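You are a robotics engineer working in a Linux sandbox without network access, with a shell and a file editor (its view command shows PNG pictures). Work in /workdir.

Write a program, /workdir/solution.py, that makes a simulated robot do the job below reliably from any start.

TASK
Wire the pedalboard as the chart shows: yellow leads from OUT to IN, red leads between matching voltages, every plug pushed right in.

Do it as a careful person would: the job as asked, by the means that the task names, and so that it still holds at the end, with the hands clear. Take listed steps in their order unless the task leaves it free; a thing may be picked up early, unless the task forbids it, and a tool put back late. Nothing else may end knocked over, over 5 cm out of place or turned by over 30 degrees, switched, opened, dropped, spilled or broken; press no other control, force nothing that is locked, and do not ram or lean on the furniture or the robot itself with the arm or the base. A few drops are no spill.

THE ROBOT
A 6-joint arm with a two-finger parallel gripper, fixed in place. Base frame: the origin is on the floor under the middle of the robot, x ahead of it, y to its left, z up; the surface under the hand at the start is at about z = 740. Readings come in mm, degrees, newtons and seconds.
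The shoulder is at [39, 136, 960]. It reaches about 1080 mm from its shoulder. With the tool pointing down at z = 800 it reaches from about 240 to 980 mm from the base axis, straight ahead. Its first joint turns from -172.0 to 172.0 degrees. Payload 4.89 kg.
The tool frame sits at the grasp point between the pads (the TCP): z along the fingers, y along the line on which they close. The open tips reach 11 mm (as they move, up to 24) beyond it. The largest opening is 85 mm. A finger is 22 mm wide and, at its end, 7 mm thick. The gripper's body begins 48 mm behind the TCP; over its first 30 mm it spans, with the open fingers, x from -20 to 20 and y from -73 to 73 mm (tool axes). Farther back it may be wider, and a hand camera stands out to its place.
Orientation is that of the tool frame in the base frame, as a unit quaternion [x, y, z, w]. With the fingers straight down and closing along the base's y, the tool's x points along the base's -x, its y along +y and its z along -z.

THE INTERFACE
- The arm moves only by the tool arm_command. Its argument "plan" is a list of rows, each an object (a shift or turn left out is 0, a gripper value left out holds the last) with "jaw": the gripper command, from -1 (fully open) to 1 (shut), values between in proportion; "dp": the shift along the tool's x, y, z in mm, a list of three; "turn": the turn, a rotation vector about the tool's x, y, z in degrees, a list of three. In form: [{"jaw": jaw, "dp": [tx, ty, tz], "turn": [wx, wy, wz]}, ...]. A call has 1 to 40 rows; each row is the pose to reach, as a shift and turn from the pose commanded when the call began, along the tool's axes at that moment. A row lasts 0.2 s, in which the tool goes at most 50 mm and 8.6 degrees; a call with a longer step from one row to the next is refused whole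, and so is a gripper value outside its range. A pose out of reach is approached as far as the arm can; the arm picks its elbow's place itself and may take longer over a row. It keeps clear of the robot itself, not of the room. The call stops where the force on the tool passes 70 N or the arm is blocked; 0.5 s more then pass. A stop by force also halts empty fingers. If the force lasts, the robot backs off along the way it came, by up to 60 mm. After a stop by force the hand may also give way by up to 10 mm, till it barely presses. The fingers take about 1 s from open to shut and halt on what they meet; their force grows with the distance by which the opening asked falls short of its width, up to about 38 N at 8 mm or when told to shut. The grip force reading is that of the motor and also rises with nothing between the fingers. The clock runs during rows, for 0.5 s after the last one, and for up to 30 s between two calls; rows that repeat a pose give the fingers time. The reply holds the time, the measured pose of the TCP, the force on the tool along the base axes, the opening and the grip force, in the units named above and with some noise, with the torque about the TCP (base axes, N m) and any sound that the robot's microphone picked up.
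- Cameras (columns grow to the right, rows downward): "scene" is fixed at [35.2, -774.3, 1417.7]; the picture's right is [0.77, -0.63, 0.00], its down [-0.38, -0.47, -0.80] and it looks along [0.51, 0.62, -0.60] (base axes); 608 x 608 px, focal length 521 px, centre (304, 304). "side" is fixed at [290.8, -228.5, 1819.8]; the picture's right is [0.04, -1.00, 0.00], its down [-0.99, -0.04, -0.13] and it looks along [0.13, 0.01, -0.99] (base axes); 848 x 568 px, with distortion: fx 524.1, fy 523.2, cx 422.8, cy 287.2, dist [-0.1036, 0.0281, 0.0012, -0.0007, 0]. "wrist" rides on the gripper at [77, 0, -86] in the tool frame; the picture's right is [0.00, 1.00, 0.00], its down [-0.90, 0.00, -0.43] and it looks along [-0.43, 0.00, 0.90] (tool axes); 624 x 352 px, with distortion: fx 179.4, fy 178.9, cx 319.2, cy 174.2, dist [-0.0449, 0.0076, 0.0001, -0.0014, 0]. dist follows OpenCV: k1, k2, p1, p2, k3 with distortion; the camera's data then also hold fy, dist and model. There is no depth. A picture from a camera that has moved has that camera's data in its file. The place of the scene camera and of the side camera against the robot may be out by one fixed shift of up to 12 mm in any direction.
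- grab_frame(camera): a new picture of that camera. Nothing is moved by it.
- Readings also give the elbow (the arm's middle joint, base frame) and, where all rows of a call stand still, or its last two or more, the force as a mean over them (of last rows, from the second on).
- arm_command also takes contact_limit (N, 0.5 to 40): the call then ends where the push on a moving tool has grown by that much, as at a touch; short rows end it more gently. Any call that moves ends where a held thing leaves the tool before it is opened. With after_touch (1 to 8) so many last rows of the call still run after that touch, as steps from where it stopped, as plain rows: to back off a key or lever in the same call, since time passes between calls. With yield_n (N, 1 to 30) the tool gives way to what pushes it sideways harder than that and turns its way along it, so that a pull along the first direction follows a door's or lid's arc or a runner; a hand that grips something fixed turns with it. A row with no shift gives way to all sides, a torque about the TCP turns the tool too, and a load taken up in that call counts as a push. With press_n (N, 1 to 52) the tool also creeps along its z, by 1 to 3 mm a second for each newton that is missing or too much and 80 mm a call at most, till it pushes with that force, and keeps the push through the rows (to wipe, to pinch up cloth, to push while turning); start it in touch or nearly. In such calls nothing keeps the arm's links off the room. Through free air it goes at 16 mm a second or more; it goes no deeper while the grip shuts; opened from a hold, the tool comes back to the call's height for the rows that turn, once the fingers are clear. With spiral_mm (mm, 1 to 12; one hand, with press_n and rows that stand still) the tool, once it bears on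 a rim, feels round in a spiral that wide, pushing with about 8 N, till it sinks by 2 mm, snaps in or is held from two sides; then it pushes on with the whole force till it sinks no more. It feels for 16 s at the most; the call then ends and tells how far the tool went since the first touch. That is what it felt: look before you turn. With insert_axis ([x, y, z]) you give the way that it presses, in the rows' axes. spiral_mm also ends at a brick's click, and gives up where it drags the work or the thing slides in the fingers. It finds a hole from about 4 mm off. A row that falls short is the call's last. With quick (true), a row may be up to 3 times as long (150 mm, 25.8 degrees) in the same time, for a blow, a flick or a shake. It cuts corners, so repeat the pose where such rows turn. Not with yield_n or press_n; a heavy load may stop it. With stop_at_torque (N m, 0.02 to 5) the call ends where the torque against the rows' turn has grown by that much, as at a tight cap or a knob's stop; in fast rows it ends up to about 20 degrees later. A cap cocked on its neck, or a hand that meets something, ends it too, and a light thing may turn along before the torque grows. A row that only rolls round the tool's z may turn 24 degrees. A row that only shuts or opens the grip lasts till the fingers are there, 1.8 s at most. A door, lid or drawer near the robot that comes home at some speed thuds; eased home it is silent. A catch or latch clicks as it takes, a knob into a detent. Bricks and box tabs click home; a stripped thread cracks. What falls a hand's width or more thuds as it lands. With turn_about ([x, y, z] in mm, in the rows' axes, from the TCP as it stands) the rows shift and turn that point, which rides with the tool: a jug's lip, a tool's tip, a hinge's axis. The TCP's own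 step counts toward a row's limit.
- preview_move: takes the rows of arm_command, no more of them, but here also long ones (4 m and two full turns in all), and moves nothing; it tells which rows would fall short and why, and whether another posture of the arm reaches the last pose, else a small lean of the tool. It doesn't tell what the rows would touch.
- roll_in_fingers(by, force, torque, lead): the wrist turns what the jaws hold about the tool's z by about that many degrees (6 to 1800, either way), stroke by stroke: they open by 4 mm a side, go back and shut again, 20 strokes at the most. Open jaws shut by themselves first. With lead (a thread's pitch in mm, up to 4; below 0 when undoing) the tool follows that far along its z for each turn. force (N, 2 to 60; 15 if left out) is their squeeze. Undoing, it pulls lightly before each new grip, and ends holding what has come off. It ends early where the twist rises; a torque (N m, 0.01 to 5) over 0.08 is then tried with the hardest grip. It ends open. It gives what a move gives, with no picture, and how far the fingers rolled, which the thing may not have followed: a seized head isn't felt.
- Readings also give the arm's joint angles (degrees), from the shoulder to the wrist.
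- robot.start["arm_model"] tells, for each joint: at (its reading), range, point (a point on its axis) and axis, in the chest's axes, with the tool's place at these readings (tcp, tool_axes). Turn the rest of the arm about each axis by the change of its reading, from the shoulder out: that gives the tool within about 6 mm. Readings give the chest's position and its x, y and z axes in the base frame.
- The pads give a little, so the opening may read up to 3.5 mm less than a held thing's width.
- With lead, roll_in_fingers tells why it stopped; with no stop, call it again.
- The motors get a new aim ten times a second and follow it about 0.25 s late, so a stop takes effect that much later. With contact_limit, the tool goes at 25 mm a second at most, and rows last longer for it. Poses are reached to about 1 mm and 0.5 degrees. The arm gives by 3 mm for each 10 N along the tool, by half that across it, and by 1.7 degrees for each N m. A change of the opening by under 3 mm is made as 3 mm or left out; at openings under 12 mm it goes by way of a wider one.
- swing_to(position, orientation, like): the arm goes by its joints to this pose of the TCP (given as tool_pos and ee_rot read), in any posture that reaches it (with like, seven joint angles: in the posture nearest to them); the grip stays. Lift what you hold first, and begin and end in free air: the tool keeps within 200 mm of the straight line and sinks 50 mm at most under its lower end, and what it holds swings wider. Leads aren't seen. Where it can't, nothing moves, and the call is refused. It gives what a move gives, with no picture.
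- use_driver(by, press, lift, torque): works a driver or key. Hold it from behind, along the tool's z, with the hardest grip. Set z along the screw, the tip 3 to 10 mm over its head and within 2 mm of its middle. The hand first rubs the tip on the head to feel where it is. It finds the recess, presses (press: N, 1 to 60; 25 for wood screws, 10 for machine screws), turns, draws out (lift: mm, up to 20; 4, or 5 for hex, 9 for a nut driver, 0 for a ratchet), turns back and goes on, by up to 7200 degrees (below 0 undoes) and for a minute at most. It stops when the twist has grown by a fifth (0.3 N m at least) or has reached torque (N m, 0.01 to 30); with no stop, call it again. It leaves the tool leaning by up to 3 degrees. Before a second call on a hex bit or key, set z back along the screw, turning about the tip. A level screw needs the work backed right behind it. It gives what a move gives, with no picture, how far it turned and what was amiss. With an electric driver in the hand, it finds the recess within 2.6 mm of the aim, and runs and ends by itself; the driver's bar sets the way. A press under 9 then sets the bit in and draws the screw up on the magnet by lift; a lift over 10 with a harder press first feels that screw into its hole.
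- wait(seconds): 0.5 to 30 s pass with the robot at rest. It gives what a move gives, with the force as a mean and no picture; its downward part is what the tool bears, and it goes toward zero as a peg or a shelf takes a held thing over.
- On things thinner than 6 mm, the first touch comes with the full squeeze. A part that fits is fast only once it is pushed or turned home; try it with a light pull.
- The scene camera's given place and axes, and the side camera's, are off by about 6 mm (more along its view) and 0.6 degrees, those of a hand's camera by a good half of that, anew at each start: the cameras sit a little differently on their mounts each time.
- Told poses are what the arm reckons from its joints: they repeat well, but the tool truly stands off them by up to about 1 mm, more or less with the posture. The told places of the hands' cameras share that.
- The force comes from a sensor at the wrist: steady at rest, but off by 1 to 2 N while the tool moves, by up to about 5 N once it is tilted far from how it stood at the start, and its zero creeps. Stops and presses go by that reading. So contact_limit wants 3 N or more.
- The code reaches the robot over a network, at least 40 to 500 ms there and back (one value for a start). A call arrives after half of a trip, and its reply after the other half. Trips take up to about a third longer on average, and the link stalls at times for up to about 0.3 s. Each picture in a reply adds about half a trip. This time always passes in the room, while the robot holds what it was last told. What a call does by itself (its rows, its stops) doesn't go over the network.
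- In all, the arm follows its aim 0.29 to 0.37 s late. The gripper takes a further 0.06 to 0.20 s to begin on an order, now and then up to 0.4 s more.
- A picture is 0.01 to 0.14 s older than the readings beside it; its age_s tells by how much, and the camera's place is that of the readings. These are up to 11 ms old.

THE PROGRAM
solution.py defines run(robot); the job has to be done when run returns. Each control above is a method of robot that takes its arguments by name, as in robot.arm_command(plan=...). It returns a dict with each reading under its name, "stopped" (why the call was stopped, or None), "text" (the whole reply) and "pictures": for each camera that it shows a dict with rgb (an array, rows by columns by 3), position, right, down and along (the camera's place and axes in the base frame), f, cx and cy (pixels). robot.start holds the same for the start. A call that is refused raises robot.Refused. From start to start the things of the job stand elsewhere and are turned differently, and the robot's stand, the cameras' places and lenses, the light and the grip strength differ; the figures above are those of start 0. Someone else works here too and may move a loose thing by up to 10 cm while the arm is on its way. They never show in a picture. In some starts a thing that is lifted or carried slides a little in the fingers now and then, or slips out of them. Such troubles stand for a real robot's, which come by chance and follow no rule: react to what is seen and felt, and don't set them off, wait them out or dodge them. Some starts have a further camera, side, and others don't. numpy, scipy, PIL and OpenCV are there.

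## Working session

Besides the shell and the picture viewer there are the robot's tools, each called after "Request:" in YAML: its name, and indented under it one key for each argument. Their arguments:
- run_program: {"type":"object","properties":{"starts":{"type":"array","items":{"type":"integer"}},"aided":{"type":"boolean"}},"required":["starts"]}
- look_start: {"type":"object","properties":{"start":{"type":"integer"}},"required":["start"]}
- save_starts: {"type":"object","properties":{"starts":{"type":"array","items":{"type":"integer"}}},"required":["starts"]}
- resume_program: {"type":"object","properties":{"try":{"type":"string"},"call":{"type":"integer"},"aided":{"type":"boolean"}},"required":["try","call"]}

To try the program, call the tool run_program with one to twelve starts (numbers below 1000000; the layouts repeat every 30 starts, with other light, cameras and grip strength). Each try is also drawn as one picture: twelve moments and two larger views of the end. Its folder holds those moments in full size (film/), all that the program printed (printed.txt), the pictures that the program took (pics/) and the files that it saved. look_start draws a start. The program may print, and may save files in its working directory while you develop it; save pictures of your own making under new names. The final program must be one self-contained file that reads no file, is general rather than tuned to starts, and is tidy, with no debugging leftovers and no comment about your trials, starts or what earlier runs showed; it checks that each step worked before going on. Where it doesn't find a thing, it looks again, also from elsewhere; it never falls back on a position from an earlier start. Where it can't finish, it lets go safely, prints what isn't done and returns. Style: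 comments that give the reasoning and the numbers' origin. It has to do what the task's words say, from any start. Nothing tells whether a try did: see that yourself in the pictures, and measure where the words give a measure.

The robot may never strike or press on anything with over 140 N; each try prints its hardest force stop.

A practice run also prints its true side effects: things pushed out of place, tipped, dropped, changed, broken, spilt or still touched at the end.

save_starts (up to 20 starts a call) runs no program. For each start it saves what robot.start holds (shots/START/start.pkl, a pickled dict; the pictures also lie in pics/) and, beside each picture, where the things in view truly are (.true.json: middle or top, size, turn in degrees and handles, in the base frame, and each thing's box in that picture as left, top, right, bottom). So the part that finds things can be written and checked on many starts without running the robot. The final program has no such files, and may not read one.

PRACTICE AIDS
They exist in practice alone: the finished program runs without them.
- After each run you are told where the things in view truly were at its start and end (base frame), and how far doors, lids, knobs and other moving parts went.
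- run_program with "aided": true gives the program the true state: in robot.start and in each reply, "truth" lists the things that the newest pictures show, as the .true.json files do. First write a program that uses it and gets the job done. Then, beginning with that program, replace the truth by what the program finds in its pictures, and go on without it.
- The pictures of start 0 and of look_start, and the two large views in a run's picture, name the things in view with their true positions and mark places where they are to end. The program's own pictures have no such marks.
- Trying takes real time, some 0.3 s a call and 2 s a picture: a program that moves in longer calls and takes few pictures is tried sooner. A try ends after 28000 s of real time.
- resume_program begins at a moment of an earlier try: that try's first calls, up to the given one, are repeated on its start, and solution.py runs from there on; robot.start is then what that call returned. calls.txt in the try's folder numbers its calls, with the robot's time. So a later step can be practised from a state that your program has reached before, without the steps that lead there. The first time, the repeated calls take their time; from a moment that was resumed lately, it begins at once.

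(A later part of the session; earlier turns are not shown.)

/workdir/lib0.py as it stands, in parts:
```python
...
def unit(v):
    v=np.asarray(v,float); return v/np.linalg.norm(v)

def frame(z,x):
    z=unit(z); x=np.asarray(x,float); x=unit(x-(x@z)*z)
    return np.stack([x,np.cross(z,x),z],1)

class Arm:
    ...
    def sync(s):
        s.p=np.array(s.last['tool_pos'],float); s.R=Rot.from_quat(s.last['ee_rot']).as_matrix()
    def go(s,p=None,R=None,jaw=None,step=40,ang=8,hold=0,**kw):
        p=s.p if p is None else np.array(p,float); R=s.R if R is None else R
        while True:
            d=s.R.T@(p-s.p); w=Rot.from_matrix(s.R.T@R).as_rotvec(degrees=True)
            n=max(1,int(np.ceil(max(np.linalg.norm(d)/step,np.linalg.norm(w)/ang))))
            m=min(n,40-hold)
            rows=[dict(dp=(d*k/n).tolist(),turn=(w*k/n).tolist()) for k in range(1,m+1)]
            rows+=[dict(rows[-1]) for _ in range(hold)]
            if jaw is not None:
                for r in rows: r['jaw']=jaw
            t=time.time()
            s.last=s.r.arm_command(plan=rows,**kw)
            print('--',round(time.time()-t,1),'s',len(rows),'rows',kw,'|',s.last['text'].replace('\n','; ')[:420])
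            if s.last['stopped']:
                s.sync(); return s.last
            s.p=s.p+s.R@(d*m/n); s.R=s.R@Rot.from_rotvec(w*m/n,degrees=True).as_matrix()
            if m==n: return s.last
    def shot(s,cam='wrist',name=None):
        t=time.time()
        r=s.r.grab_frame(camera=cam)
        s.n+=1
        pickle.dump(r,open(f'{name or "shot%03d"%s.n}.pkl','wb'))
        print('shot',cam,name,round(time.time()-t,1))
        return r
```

View /workdir/v/a.jpg

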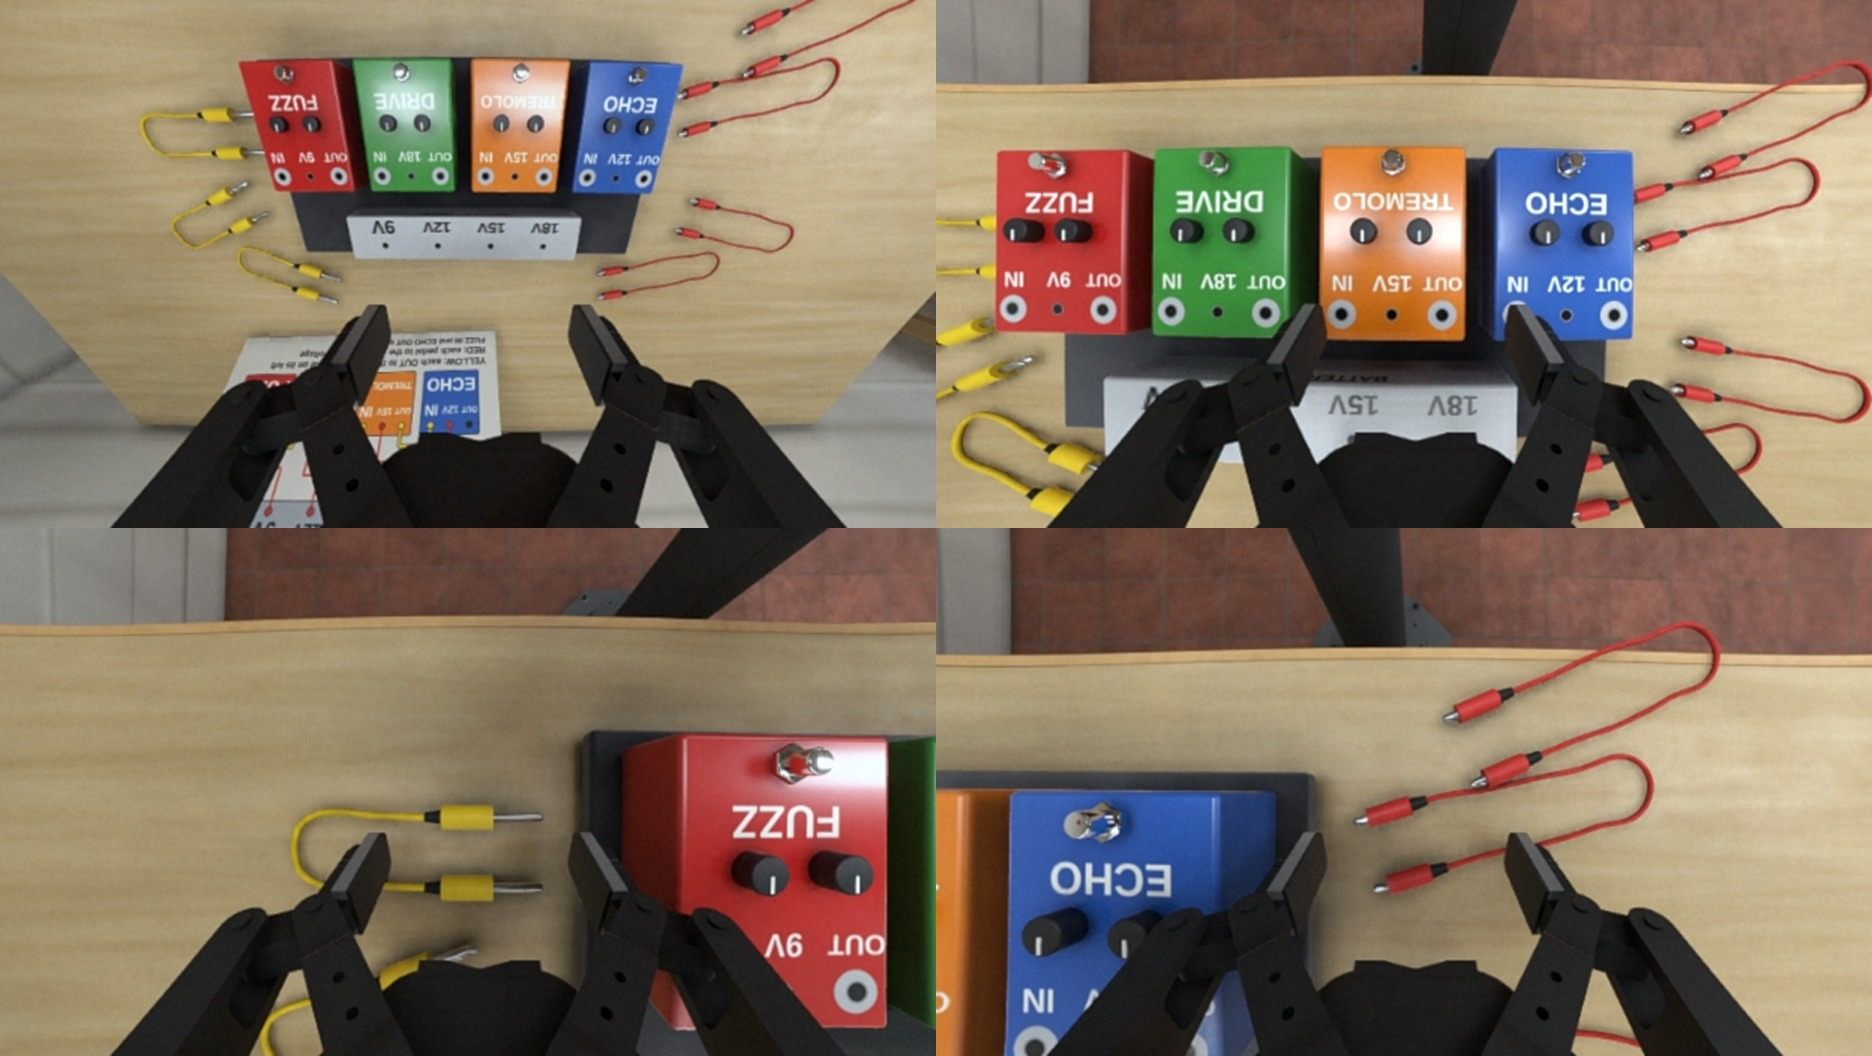

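```bash
cd /workdir; cat > cam.py <<'E'
import numpy as np, cv2, pickle, json
def proj(p,P):
    d=np.asarray(P,float)-p['position']; z=d@p['along']; x=d@p['right']/z; y=d@p['down']/z
    if 'dist' in p:
        k1,k2,p1,p2,k3=p['dist']; r=x*x+y*y; g=1+k1*r+k2*r*r+k3*r**3
        x,y=x*g+2*p1*x*y+p2*(r+2*x*x), y*g+p1*(r+2*y*y)+2*p2*x*y
    return np.stack([x*p['f']+p['cx'], y*p.get('fy',p['f'])+p['cy']],-1)
def ray(p,uv):
    uv=np.asarray(uv,float)
    xd=(uv[...,0]-p['cx'])/p['f']; yd=(uv[...,1]-p['cy'])/p.get('fy',p['f']); x,y=xd,yd
    if 'dist' in p:
        k1,k2,p1,p2,k3=p['dist']
        for _ in range(20):
            r=x*x+y*y; g=1+k1*r+k2*r*r+k3*r**3
            x,y=(xd-2*p1*x*y-p2*(r+2*x*x))/g,(yd-p1*(r+2*y*y)-2*p2*x*y)/g
    d=x[...,None]*p['right']+y[...,None]*p['down']+p['along']
    return d/np.linalg.norm(d,axis=-1,keepdims=True)
def tri(ps,uvs):
    A=np.zeros((3,3)); b=np.zeros(3)
    for p,uv in zip(ps,uvs):
        d=ray(p,uv); M=np.eye(3)-np.outer(d,d); A+=M; b+=M@p['position']
    return np.linalg.solve(A,b)
def ortho(p,x0,x1,y0,y1,z,res):
    X,Y=np.meshgrid(np.arange(x1,x0,-res),np.arange(y1,y0,-res),indexing='ij')
    uv=proj(p,np.stack([X,Y,0*X+z],-1)).astype('f4')
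    return cv2.remap(p['rgb'],uv[...,0],uv[...,1],cv2.INTER_CUBIC)
def load(f):
    p=json.load(open(f+'.json'))
    p={k:(np.array(v) if isinstance(v,list) else v) for k,v in p.items()}
    p['rgb']=cv2.imread(f+'.png')[...,::-1].copy(); return p
E
cat > m3.py <<'E'
from cam import *
d='runs/003_start0/pics/'
P={n:load(d+n+'_wrist') for n in ['002','005','007','009','012','018','023']}
# plane sweep on the pedal tops / supply
for name,box,pairs in [('pedal',(520,545,-200,-100),[('007','009'),('002','007'),('002','009')]),('sup',(585,625,-220,-80),[('002','007'),('002','009'),('002','012')])]:
  for a,b in pairs:
    best=[]
    for z in np.arange(770,830,0.5):
        A=ortho(P[a],*box,z,0.5).astype(float).mean(-1); B=ortho(P[b],*box,z,0.5).astype(float).mean(-1)
        best.append((np.corrcoef(A.ravel(),B.ravel())[0,1],z))
    print(name,a,b,max(best))
im=np.vstack([ortho(P[n],420,660,-400,70,800,0.33) for n in ['002','009']])
cv2.imwrite('v/a.jpg',im[...,::-1])
E
python3 m3.py
```

```text
pedal 007 009 (np.float64(0.6061321856315047), np.float64(828.5))
pedal 002 007 (np.float64(0.7599186088824522), np.float64(796.0))
pedal 002 009 (np.float64(0.6406832202463915), np.float64(799.5))
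sup 002 007 (np.float64(0.3085703390198822), np.float64(790.5))
sup 002 009 (np.float64(0.2436222114033035), np.float64(795.5))
sup 002 012 (np.float64(0.17441706337563034), np.float64(802.0))
```

View /workdir/v/a.jpg

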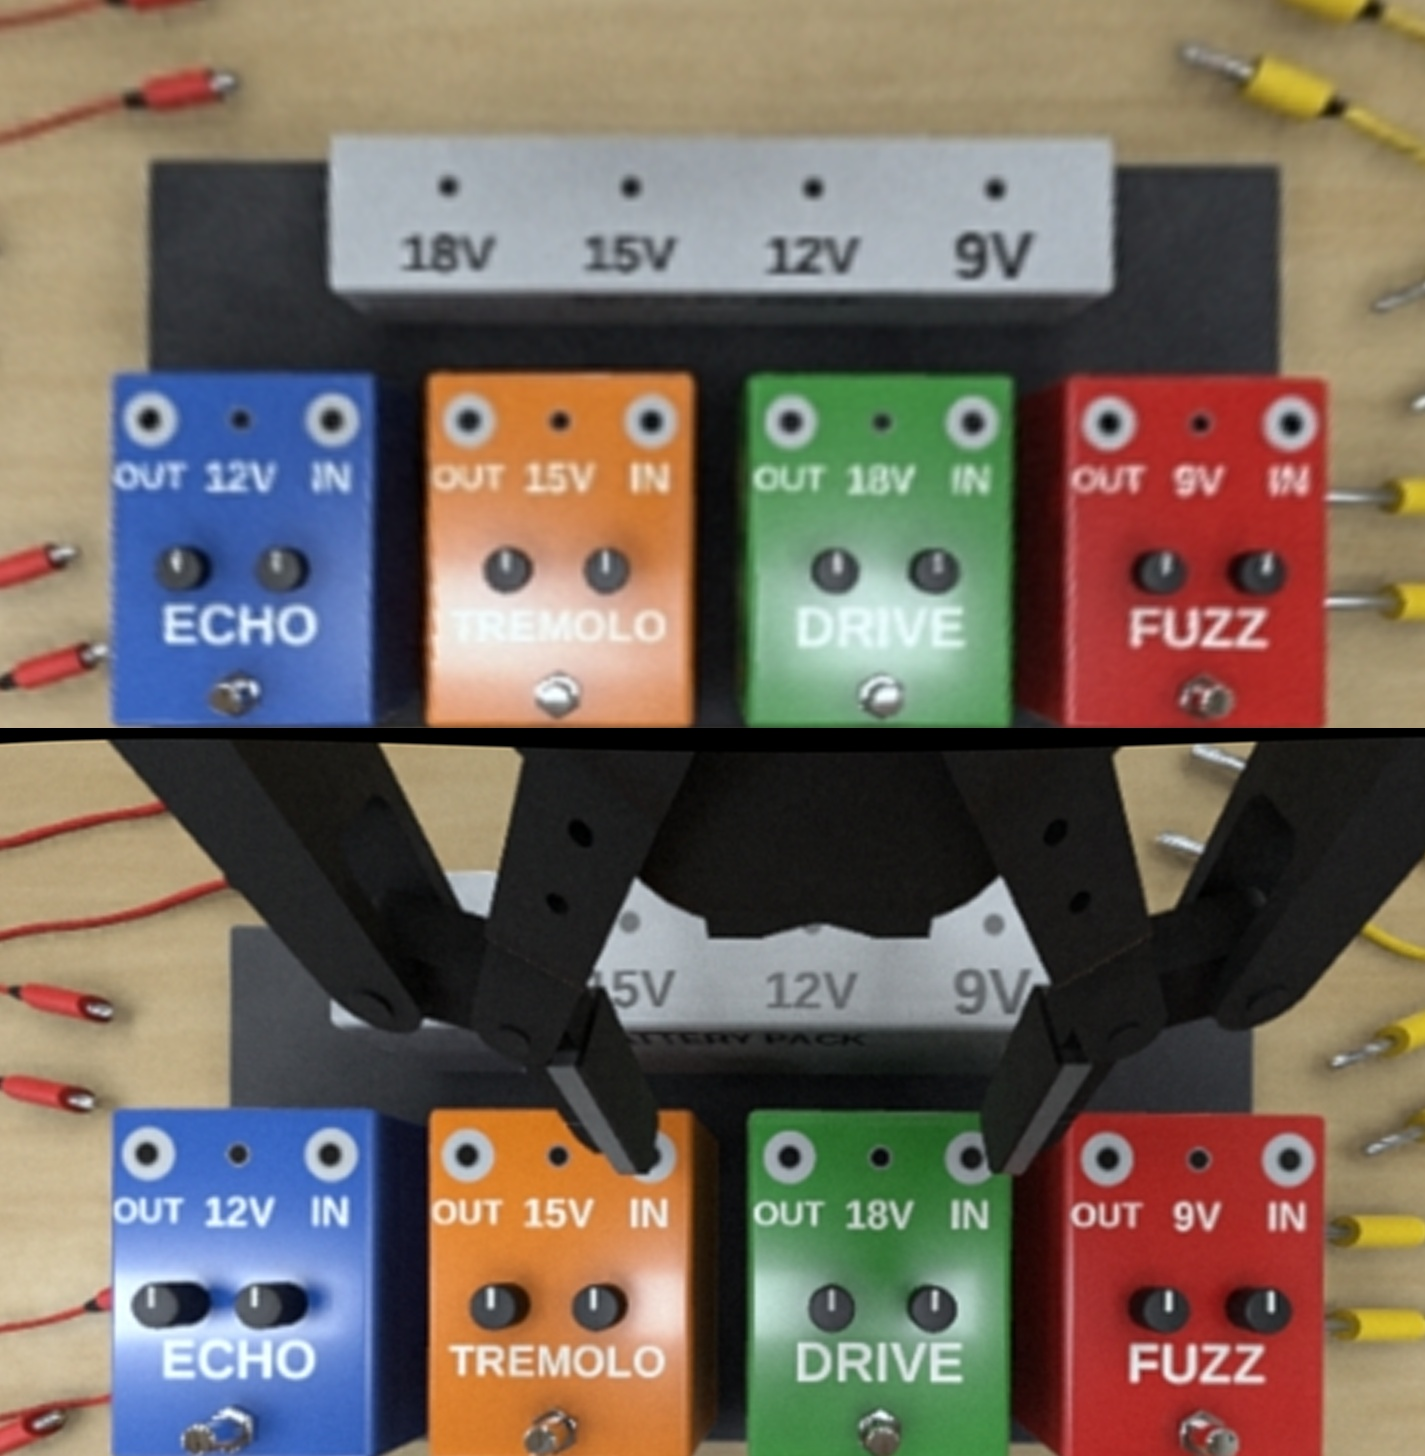

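```bash
cd /workdir; cat > m3.py <<'E'
from cam import *
d='runs/003_start0/pics/'
P={n:load(d+n+'_wrist') for n in ['018','023']}
a=ortho(P['018'],440,515,-570,-400,747,0.2)
b=ortho(P['023'],410,485,60,230,746,0.2)
s=load('shots/4/pics/000_scene')['rgb'][120:310,40:190]; s=cv2.resize(s,(592,750),interpolation=cv2.INTER_CUBIC)
im=np.hstack([np.vstack([a,b]),s])
cv2.imwrite('v/a.jpg',im[...,::-1])
E
python3 m3.py
```

```text
(no output)
```

View /workdir/v/a.jpg

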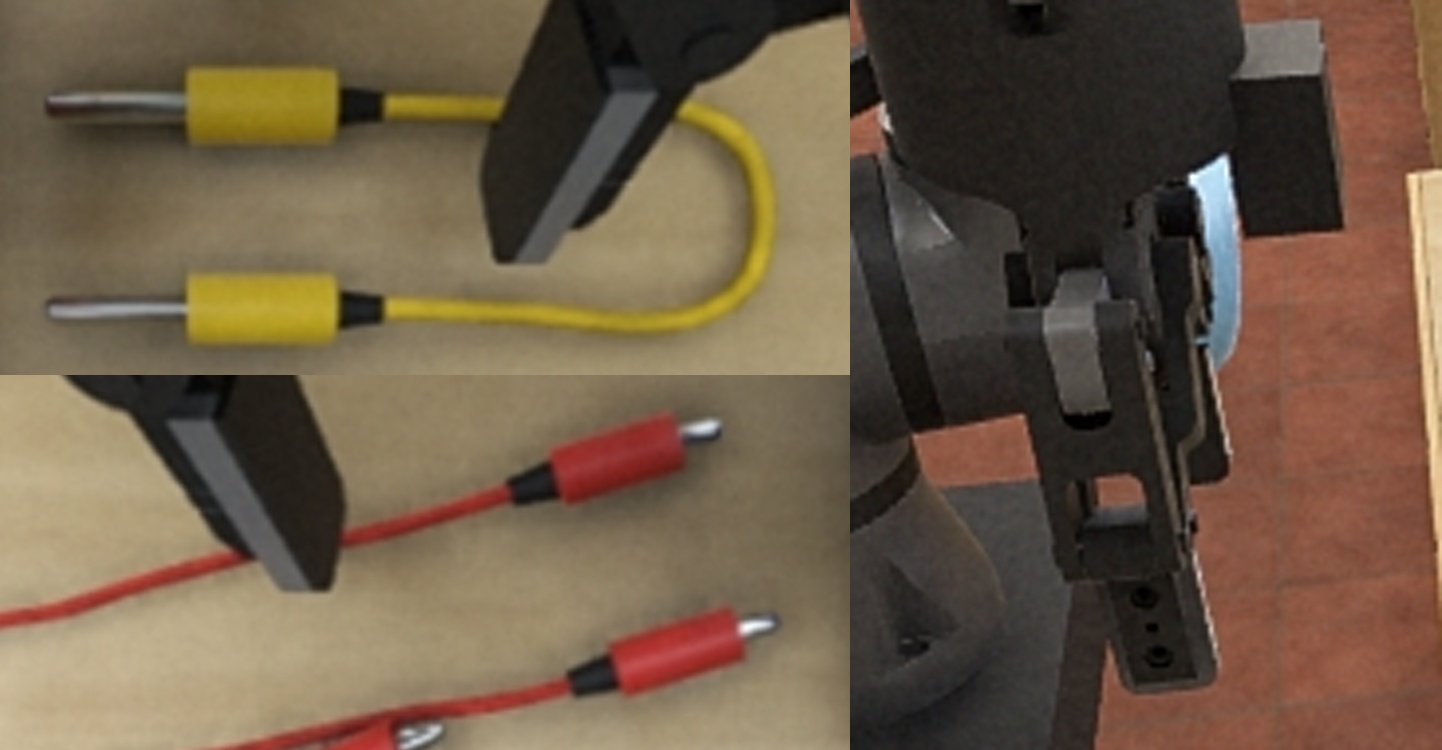

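```bash
cd /workdir; python3 - <<'E'
s=open('lib0.py').read()
s=s.replace("""print('--',round(time.time()-t,1),'s',len(rows),'rows',kw,'|',s.last['text'].replace('\\n','; ')[:420])""",
"""L=s.last; print('--',round(time.time()-t,1),'s',len(rows),'rows',kw,'| t',L['time'],'p',L['tool_pos'],'F',L['ft_force'],'T',L['torque'],'w',L['gripper_width'],L['gripper_force'],L['stopped'],[l for l in L['text'].split('\\n') if l.split(':')[0] not in ('time','tool_pos','ee_rot','ft_force','torque','gripper_width','gripper_force','joint angles','elbow','chest position','chest axes',"joints allow a turn about the tool's z of")])""")
s=s.replace("        pickle.dump(r,open(f'{name or \"shot%03d\"%s.n}.pkl','wb'))\n","")
s+='''
UP=np.array([0,0,1.])
def jawof(w): return float(np.clip(1-2*w/85,-1,1))
def grasp(front,a,h,al,up,d,back):
    al=np.radians(al); a=unit(a); h=unit(h-(h@a)*a)
    z=np.cos(al)*a-np.sin(al)*h; e=np.sin(al)*a+np.cos(al)*h
    K=np.asarray(front,float)-back*a-d*h
    return K-24*z+11*e, frame(z,e if up else -e)
'''
open('lib0.py','w').write(s)
E
cat lib0.py > solution.py; cat >> solution.py <<'E'
def run(robot):
    a=Arm(robot)
    R0=frame([0,0,-1],[-1,0,0])
    a.go([480,-445,1000],R0)
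    p,R=grasp([495,-437,747],[0,1,0],UP,50,False,6,19)
    a.go(p+[0,0,120],R,jaw=jawof(32),hold=2); a.shot()
    a.go(p+[0,0,15],R,hold=1); a.shot()
    a.go(p,R,contact_limit=6); a.shot()
    a.go(jaw=1,hold=3); a.shot()
    a.go(p+[0,0,60],step=20); a.shot('scene')
    a.go(p+[0,0,150],step=20); a.shot('scene')
    a.go(p+[0,0,300],step=20); a.shot('scene'); a.shot()
    J=np.array([521.3,-232,800])
    p2,R2=grasp(J+[0,0,250],[0,0,-1],np.array([-1.,0,0]),50,False,6,19)
    a.go(p2+[-120,0,0],R2,step=25,ang=5); a.shot('scene'); a.shot()
    robot.wait(seconds=3); a.shot('scene')
    for dz in (200,150,100,60,35):
        p2,R2=grasp(J+[0,0,dz],[0,0,-1],np.array([-1.,0,0]),50,False,6,19)
        a.go(p2+[-min(120,(dz-35)*1.0),0,0],R2,step=15); a.shot('scene')
    a.shot()
E
```

```text
(no output)
```

Request:
run_program:
  starts: [0]

```text
start 0: the program ran to its end; ended at 40 s after 32 calls; force stops 0; side effects: wk patch lead1 b is still touched; picture: runs/004_start0/film.png
truly, at the start (base frame, mm): yellow patch lead middle [476.0, -523.0, 744.0]; yellow patch plug middle [455.0, -442.0, 747.0], turned 20.0 degrees; yellow patch plug middle [497.0, -442.0, 747.0], turned 163.0 degrees; yellow patch lead middle [595.0, -546.0, 744.0]; yellow patch plug middle [546.0, -479.0, 747.0], turned 41.0 degrees; yellow patch plug middle [585.0, -463.0, 747.0], turned -176.0 degrees; yellow patch lead middle [654.0, -468.0, 744.0]; yellow patch plug middle [663.0, -386.0, 747.0], turned -1.0 degrees; yellow patch plug middle [702.0, -401.0, 747.0], turned 142.0 degrees; red power lead middle [350.0, 242.0, 742.0]; red power plug middle [368.0, 147.0, 746.0], turned -160.0 degrees; red power plug middle [406.0, 164.0, 746.0], turned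 -159.0 degrees; red power lead middle [429.0, 192.0, 742.0]; red power plug middle [431.0, 95.0, 746.0], turned 20.0 degrees; red power plug middle [471.0, 107.0, 746.0], turned -169.0 degrees; red power lead middle [601.0, 236.0, 742.0]
truly, at the end (base frame, mm): yellow patch lead middle [479.0, -324.0, 894.0]; yellow patch plug middle [453.0, -371.0, 813.0], turned -15.0 degrees; yellow patch plug middle [462.0, -223.0, 872.0], turned -35.0 degrees; yellow patch lead middle [595.0, -546.0, 744.0]; yellow patch plug middle [546.0, -479.0, 747.0], turned 41.0 degrees; yellow patch plug middle [585.0, -463.0, 747.0], turned -176.0 degrees; yellow patch lead middle [654.0, -468.0, 744.0]; yellow patch plug middle [663.0, -386.0, 747.0], turned -1.0 degrees; yellow patch plug middle [702.0, -401.0, 747.0], turned 142.0 degrees; red power lead middle [350.0, 242.0, 742.0]; red power plug middle [368.0, 147.0, 746.0], turned -160.0 degrees; red power plug middle [406.0, 164.0, 746.0], turned -159.0 degrees; red power lead middle [429.0, 192.0, 742.0]; red power plug middle [431.0, 95.0, 746.0], turned 20.0 degrees; red power plug middle [471.0, 107.0, 746.0], turned -169.0 degrees; red power lead middle [601.0, 236.0, 742.0]
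-- 2.0 s 17 rows {} | t 4.2 p [480.5, -445.6, 999.8] F [-0.3, 0.5, 0.1] T [-0.1, -0.03, 0.0] w 85.1 0.1 None []
-- 1.9 s 15 rows {} | t 8.1 p [495.8, -462.7, 886.9] F [-0.7, 1.8, 2.6] T [-0.47, -0.04, -0.07] w 31.9 0.1 None ['mean force: [-0.64, 1.85, 2.21]']
shot wrist None 0.7
-- 0.9 s 4 rows {} | t 10.1 p [495.6, -462.7, 781.8] F [-0.4, 2.3, 2.3] T [-0.47, -0.02, -0.03] w 31.6 0.0 None []
shot wrist None 0.5
-- 0.8 s 1 rows {'contact_limit': 6} | t 11.9 p [495.9, -462.9, 766.6] F [0.2, 2.2, 2.6] T [-0.5, 0.03, 0.01] w 31.6 0.1 None []
shot wrist None 0.5
-- 2.0 s 4 rows {} | t 14.8 p [495.9, -462.9, 766.7] F [0.3, 2.3, 2.7] T [-0.49, 0.03, 0.0] w 14.3 38.0 None ['mean force: [0.32, 2.21, 2.71]']
shot wrist None 0.8
-- 2.4 s 4 rows {} | t 16.8 p [495.6, -462.8, 827.2] F [-0.7, 2.4, 1.2] T [-0.41, -0.04, -0.1] w 14.3 37.9 None []
shot scene None 0.8
-- 2.9 s 5 rows {} | t 19.0 p [495.6, -463.0, 917.2] F [-0.3, 2.5, 1.4] T [-0.43, 0.0, -0.06] w 14.3 37.7 None []
shot scene None 0.8
-- 3.2 s 8 rows {} | t 21.9 p [495.4, -462.5, 1066.8] F [-0.6, 1.9, 1.3] T [-0.35, -0.04, -0.09] w 14.3 38.0 None []
shot scene None 0.7
shot wrist None 0.9
-- 3.1 s 24 rows {} | t 24.6 p [474.2, -413.8, 1068.6] F [-0.5, 1.0, 0.3] T [-0.15, -0.06, -0.06] w 14.3 37.3 None ['out of reach, approached as far as the arm can: row 6 (row 6: joint 6 at its end (1 is at the shoulder); short by 11.0 mm and 6.0 degrees)']
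shot scene None 0.8
shot wrist None 0.9
shot scene None 0.7
-- 2.0 s 4 rows {} | t 31.0 p [464.3, -366.5, 1055.1] F [-0.7, 1.2, 0.5] T [-0.22, -0.08, -0.07] w 14.3 38.1 None []
shot scene None 0.9
-- 2.7 s 4 rows {} | t 33.0 p [455.2, -321.5, 1036.3] F [0.6, 0.7, 0.7] T [-0.14, 0.08, 0.01] w 14.3 37.9 None []
shot scene None 0.7
-- 2.6 s 5 rows {} | t 35.3 p [457.6, -285.1, 975.6] F [-0.7, 1.5, 1.4] T [-0.3, -0.06, -0.05] w 14.3 37.3 None []
shot scene None 0.9
-- 2.4 s 4 rows {} | t 37.3 p [460.2, -256.6, 927.2] F [-0.4, 1.6, 1.1] T [-0.3, -0.04, -0.03] w 14.3 38.0 None []
shot scene None 0.9
-- 2.7 s 3 rows {} | t 39.1 p [461.4, -238.3, 896.6] F [-0.3, 0.9, 1.3] T [-0.22, -0.02, -0.02] w 14.3 37.7 None []
shot scene None 1.0
shot wrist None 0.8
```

```bash
cd /workdir; cat > mont.py <<'E'
import sys,glob,cv2,numpy as np
# usage: mont.py rundir cam cols scale crop(x0,y0,x1,y1 or -) [indices slice or list]
d,cam,cols,sc,crop=sys.argv[1:6]
d=glob.glob(f'runs/{d}_*')[0] if not d.startswith('runs') else d
fs=sorted(glob.glob(f'{d}/pics/*_{cam}.png'),key=lambda f:int(f.split('/')[-1].split('_')[0]))
if len(sys.argv)>6:
    a=sys.argv[6]
    fs=eval(f'fs[{a}]') if ':' in a else [fs[int(i)] for i in a.split(',')]
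ims=[]
for f in fs:
    im=cv2.imread(f)
    if crop!='-':
        x0,y0,x1,y1=map(int,crop.split(',')); im=im[y0:y1,x0:x1]
    im=cv2.resize(im,None,fx=float(sc),fy=float(sc),interpolation=cv2.INTER_CUBIC if float(sc)>=1 else cv2.INTER_AREA)
    cv2.putText(im,f.split('/')[-1].split('_')[0],(3,14),0,0.5,(0,255,255),1); ims.append(im)
cols=int(cols)
while len(ims)%cols: ims.append(ims[0]*0)
out=np.vstack([np.hstack(ims[i:i+cols]) for i in range(0,len(ims),cols)])
cv2.imwrite(f'v/{cam}.jpg',out,[1,90]); print(out.shape)
E
python3 mont.py 004 scene 5 1.2 230,130,530,500 1:; python3 mont.py 004 wrist 4 1 130,0,510,352 1:
```

```text
(888, 1800, 3)
(704, 1520, 3)
```

View /workdir/v/scene.jpg

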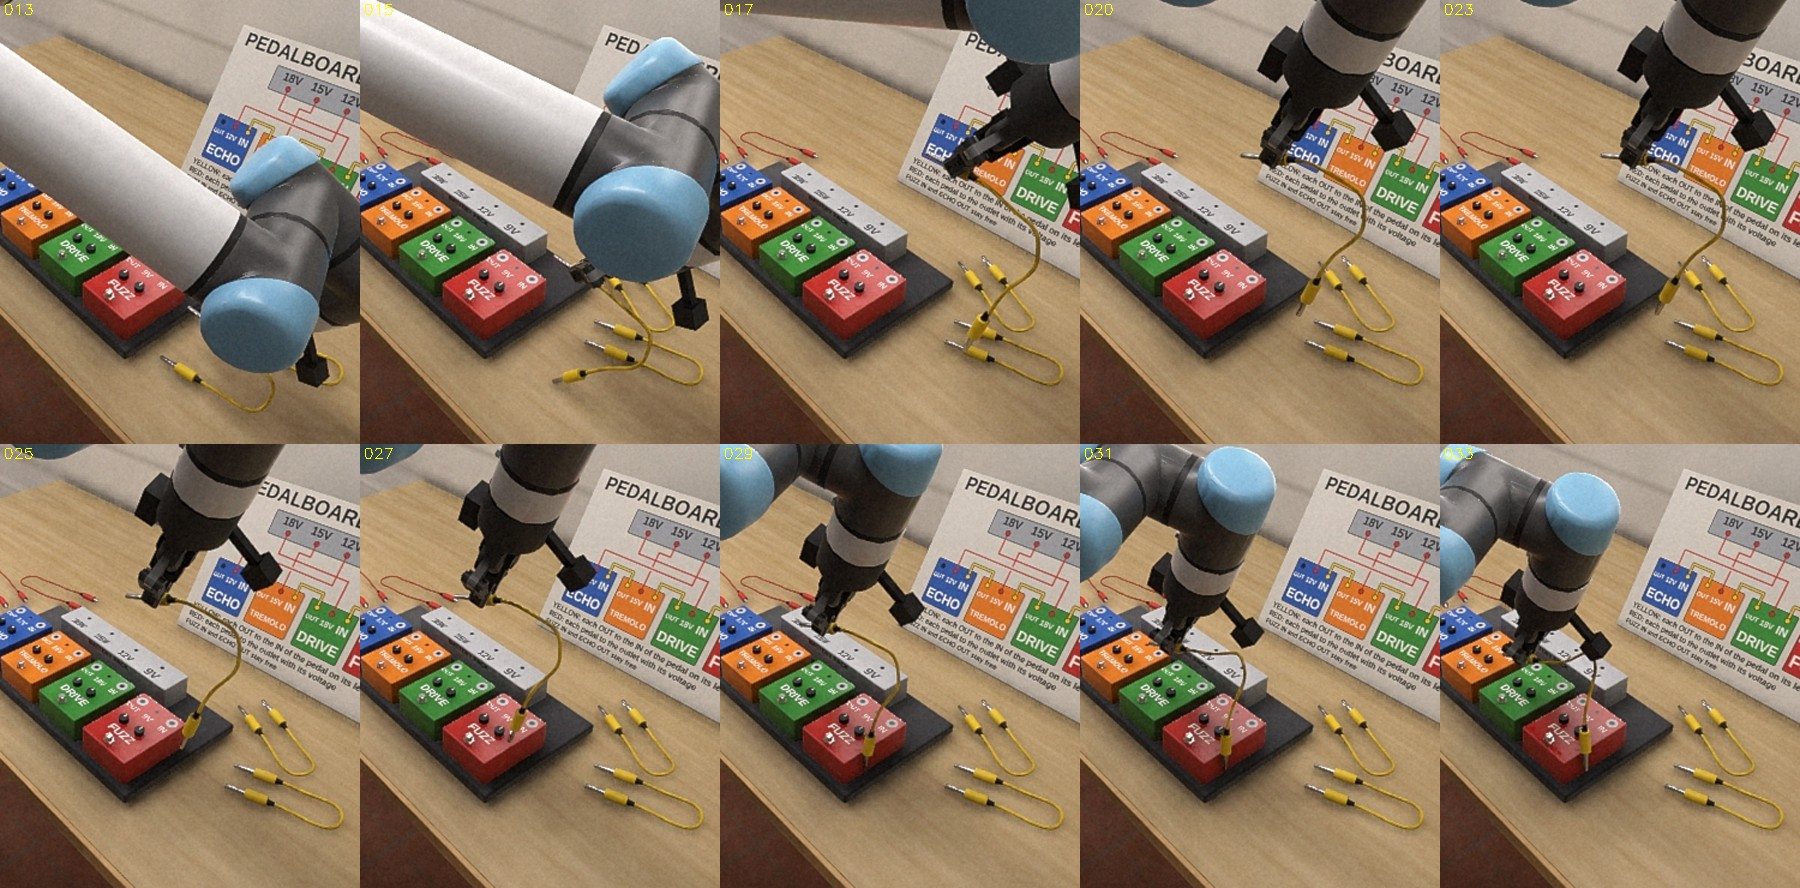

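View /workdir/v/wrist.jpg

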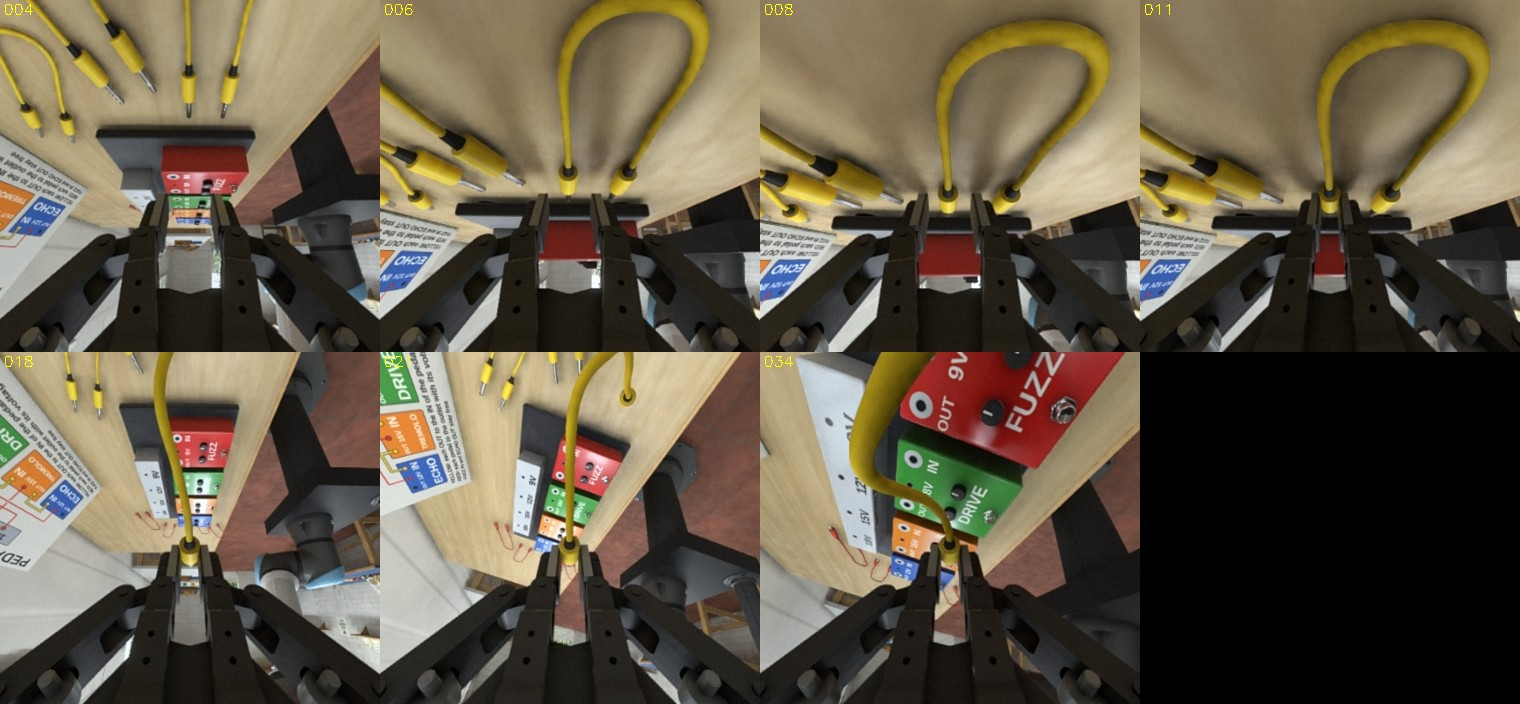

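```bash
cd /workdir; cat lib0.py > solution.py; cat >> solution.py <<'E'
def run(robot):
    a=Arm(robot)
    R0=frame([0,0,-1],[-1,0,0])
    a.go([480,-445,1000],R0)
    al=42
    p,R=grasp([497,-437,747],[0,1,0],UP,al,True,6,18)
    a.go(p+[0,0,120],R,jaw=jawof(32),hold=2)
    a.go(p+[0,0,15],R,hold=1); a.shot()
    a.go(p,R,contact_limit=6)
    a.go(jaw=1,hold=3); a.shot()
    a.go(p+[0,0,220],step=20); a.shot('scene')
    J=np.array([524,-249,800])
    dn=np.array([0,0,-1.]); h=np.array([-1.,0,0])
    p2,R2=grasp(J+[0,0,180],dn,h,al,True,6,18)
    a.go(p2,R2,step=25,ang=5); a.shot('scene'); a.shot()
    for dz in (100,60,34):
        p2,R2=grasp(J+[0,0,dz],dn,h,al,True,6,18)
        a.go(p2,R2,step=15); a.shot('scene'); a.shot()
    r=robot.arm_command(plan=[dict(dp=[0,0,0])]*5,press_n=30,spiral_mm=6,insert_axis=(R2.T@dn).tolist()); print(r['text'])
    a.last=r; a.sync(); print(p2-a.p)
    a.shot('scene'); a.shot()
    a.go(jaw=jawof(26),hold=2);a.shot()
    a.go(a.p-a.R[:,2]*60,step=15); a.shot('scene'); a.shot()
    a.go(a.p+[0,0,100],step=15); a.shot('scene'); a.shot()
E
```

```text
(no output)
```

Request:
run_program:
  starts: [0]

```text
start 0: the program ran to its end; ended at 47 s after 32 calls; force stops 0; side effects: none; picture: runs/005_start0/film.png
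truly, at the start (base frame, mm): yellow patch lead middle [476.0, -523.0, 744.0]; yellow patch plug middle [455.0, -442.0, 747.0], turned 20.0 degrees; yellow patch plug middle [497.0, -442.0, 747.0], turned 163.0 degrees; yellow patch lead middle [595.0, -546.0, 744.0]; yellow patch plug middle [546.0, -479.0, 747.0], turned 41.0 degrees; yellow patch plug middle [585.0, -463.0, 747.0], turned -176.0 degrees; yellow patch lead middle [654.0, -468.0, 744.0]; yellow patch plug middle [663.0, -386.0, 747.0], turned -1.0 degrees; yellow patch plug middle [702.0, -401.0, 747.0], turned 142.0 degrees; red power lead middle [350.0, 242.0, 742.0]; red power plug middle [368.0, 147.0, 746.0], turned -160.0 degrees; red power plug middle [406.0, 164.0, 746.0], turned -159.0 degrees; red power lead middle [429.0, 192.0, 742.0]; red power plug middle [431.0, 95.0, 746.0], turned 20.0 degrees; red power plug middle [471.0, 107.0, 746.0], turned -169.0 degrees; red power lead middle [601.0, 236.0, 742.0]
truly, at the end (base frame, mm): yellow patch lead middle [512.0, -265.0, 903.0]; yellow patch plug middle [519.0, -288.0, 838.0], turned -18.0 degrees; yellow patch plug middle [519.0, -250.0, 812.0], turned -9.0 degrees; yellow patch lead middle [595.0, -546.0, 744.0]; yellow patch plug middle [546.0, -479.0, 747.0], turned 41.0 degrees; yellow patch plug middle [585.0, -463.0, 747.0], turned -176.0 degrees; yellow patch lead middle [654.0, -468.0, 744.0]; yellow patch plug middle [663.0, -386.0, 747.0], turned -1.0 degrees; yellow patch plug middle [702.0, -401.0, 747.0], turned 142.0 degrees; red power lead middle [350.0, 242.0, 742.0]; red power plug middle [368.0, 147.0, 746.0], turned -160.0 degrees; red power plug middle [406.0, 164.0, 746.0], turned -159.0 degrees; red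 power lead middle [429.0, 192.0, 742.0]; red power plug middle [431.0, 95.0, 746.0], turned 20.0 degrees; red power plug middle [471.0, 107.0, 746.0], turned -169.0 degrees; red power lead middle [601.0, 236.0, 742.0]
6, -466.1, 885.5] F [-0.7, 2.1, 3.0] T [-0.56, -0.03, -0.09] w 31.6 0.1 None ['mean force: [-0.34, 2.14, 2.68]']
-- 1.2 s 4 rows {} | t 9.8 p [497.6, -465.8, 780.2] F [-0.3, 2.2, 2.8] T [-0.53, 0.0, -0.04] w 31.6 0.1 None []
shot wrist None 0.9
-- 0.9 s 1 rows {'contact_limit': 6} | t 11.6 p [497.7, -465.8, 765.1] F [-0.4, 2.2, 2.6] T [-0.51, -0.01, -0.05] w 31.6 0.1 None []
-- 2.1 s 4 rows {} | t 14.1 p [497.7, -465.8, 765.2] F [-0.3, 2.0, 2.6] T [-0.47, 0.0, -0.04] w 14.3 37.9 None ['mean force: [-0.34, 2.06, 2.66]']
shot wrist None 1.1
-- 5.2 s 12 rows {} | t 17.7 p [497.7, -465.8, 985.6] F [-0.2, 1.8, 1.4] T [-0.38, 0.01, -0.05] w 14.3 37.5 None []
shot scene None 1.2
-- 10.1 s 24 rows {} | t 23.7 p [506.1, -249.0, 1008.8] F [-1.8, -0.6, -2.1] T [0.13, -0.29, 0.08] w 14.3 37.3 None []
shot scene None 1.4
shot wrist None 1.2
-- 4.1 s 6 rows {} | t 26.4 p [506.0, -248.8, 928.7] F [-1.6, -0.3, -0.9] T [0.08, -0.17, 0.05] w 14.3 38.0 None []
shot scene None 1.2
shot wrist None 1.2
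-- 2.4 s 3 rows {} | t 28.6 p [506.5, -248.9, 888.4] F [-1.3, -0.3, -1.5] T [0.09, -0.22, 0.03] w 14.3 37.7 None []
shot scene None 1.4
shot wrist None 1.3
-- 2.1 s 2 rows {} | t 30.6 p [506.4, -249.3, 864.1] F [-0.9, 0.1, 1.1] T [0.08, -0.33, 0.04] w 14.3 37.5 None []
shot scene None 1.1
shot wrist None 1.0
time: 38.8
tool_pos: [500.2, -250.3, 830.0]
ee_rot: [0.0, 0.911, 0.0, 0.412]
ft_force: [-1.0, -0.9, -0.1]
mean force: [-3.1, 0.45, 10.77]
torque: [0.11, -0.24, 0.04]
gripper_width: 14.0
gripper_force: 37.6
joint angles: [-65.9, 27.4, 0.0, 145.6, 198.0, 46.8, -55.9]
elbow: [146.0, -176.0, 1337.1]
joints allow a turn about the tool's z of: [230.0, -120.0]
the tool went since the first touch: [-6.1, -1.0, -34.1]
chest position: [0.2, -0.1, 960.0]
chest axes: [[1.0, 0.0, 0.0], [0.0, 1.0, 0.0], [0.0, 0.0, 1.0]]
heard: snap
stopped in row 5: it sank and bears again, or is held from two sides; the commanded pose is now the measured one
[ 5.56627237  1.3        32.47503914]
shot scene None 1.3
shot wrist None 1.0
-- 2.1 s 3 rows {} | t 41.3 p [500.3, -250.3, 830.0] F [-1.4, 0.1, -0.6] T [0.07, -0.14, 0.01] w 26.0 0.1 None ['mean force: [-1.37, -0.09, -0.74]']
shot wrist None 0.7
-- 1.1 s 4 rows {} | t 43.3 p [456.1, -250.0, 869.5] F [-1.0, -0.3, -2.0] T [0.09, -0.26, 0.03] w 26.0 0.0 None []
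shot scene None 1.0
shot wrist None 0.9
-- 1.5 s 7 rows {} | t 46.3 p [457.0, -249.7, 969.3] F [-1.6, 0.1, -1.9] T [0.05, -0.29, -0.02] w 26.0 0.0 None []
shot scene None 0.9
shot wrist None 0.8
```

```bash
cd /workdir; python3 mont.py 005 scene 4 1.6 190,170,450,450 1:; python3 mont.py 005 wrist 5 1.1 170,0,470,330 1:
```

```text
(896, 1664, 3)
(726, 1650, 3)
```

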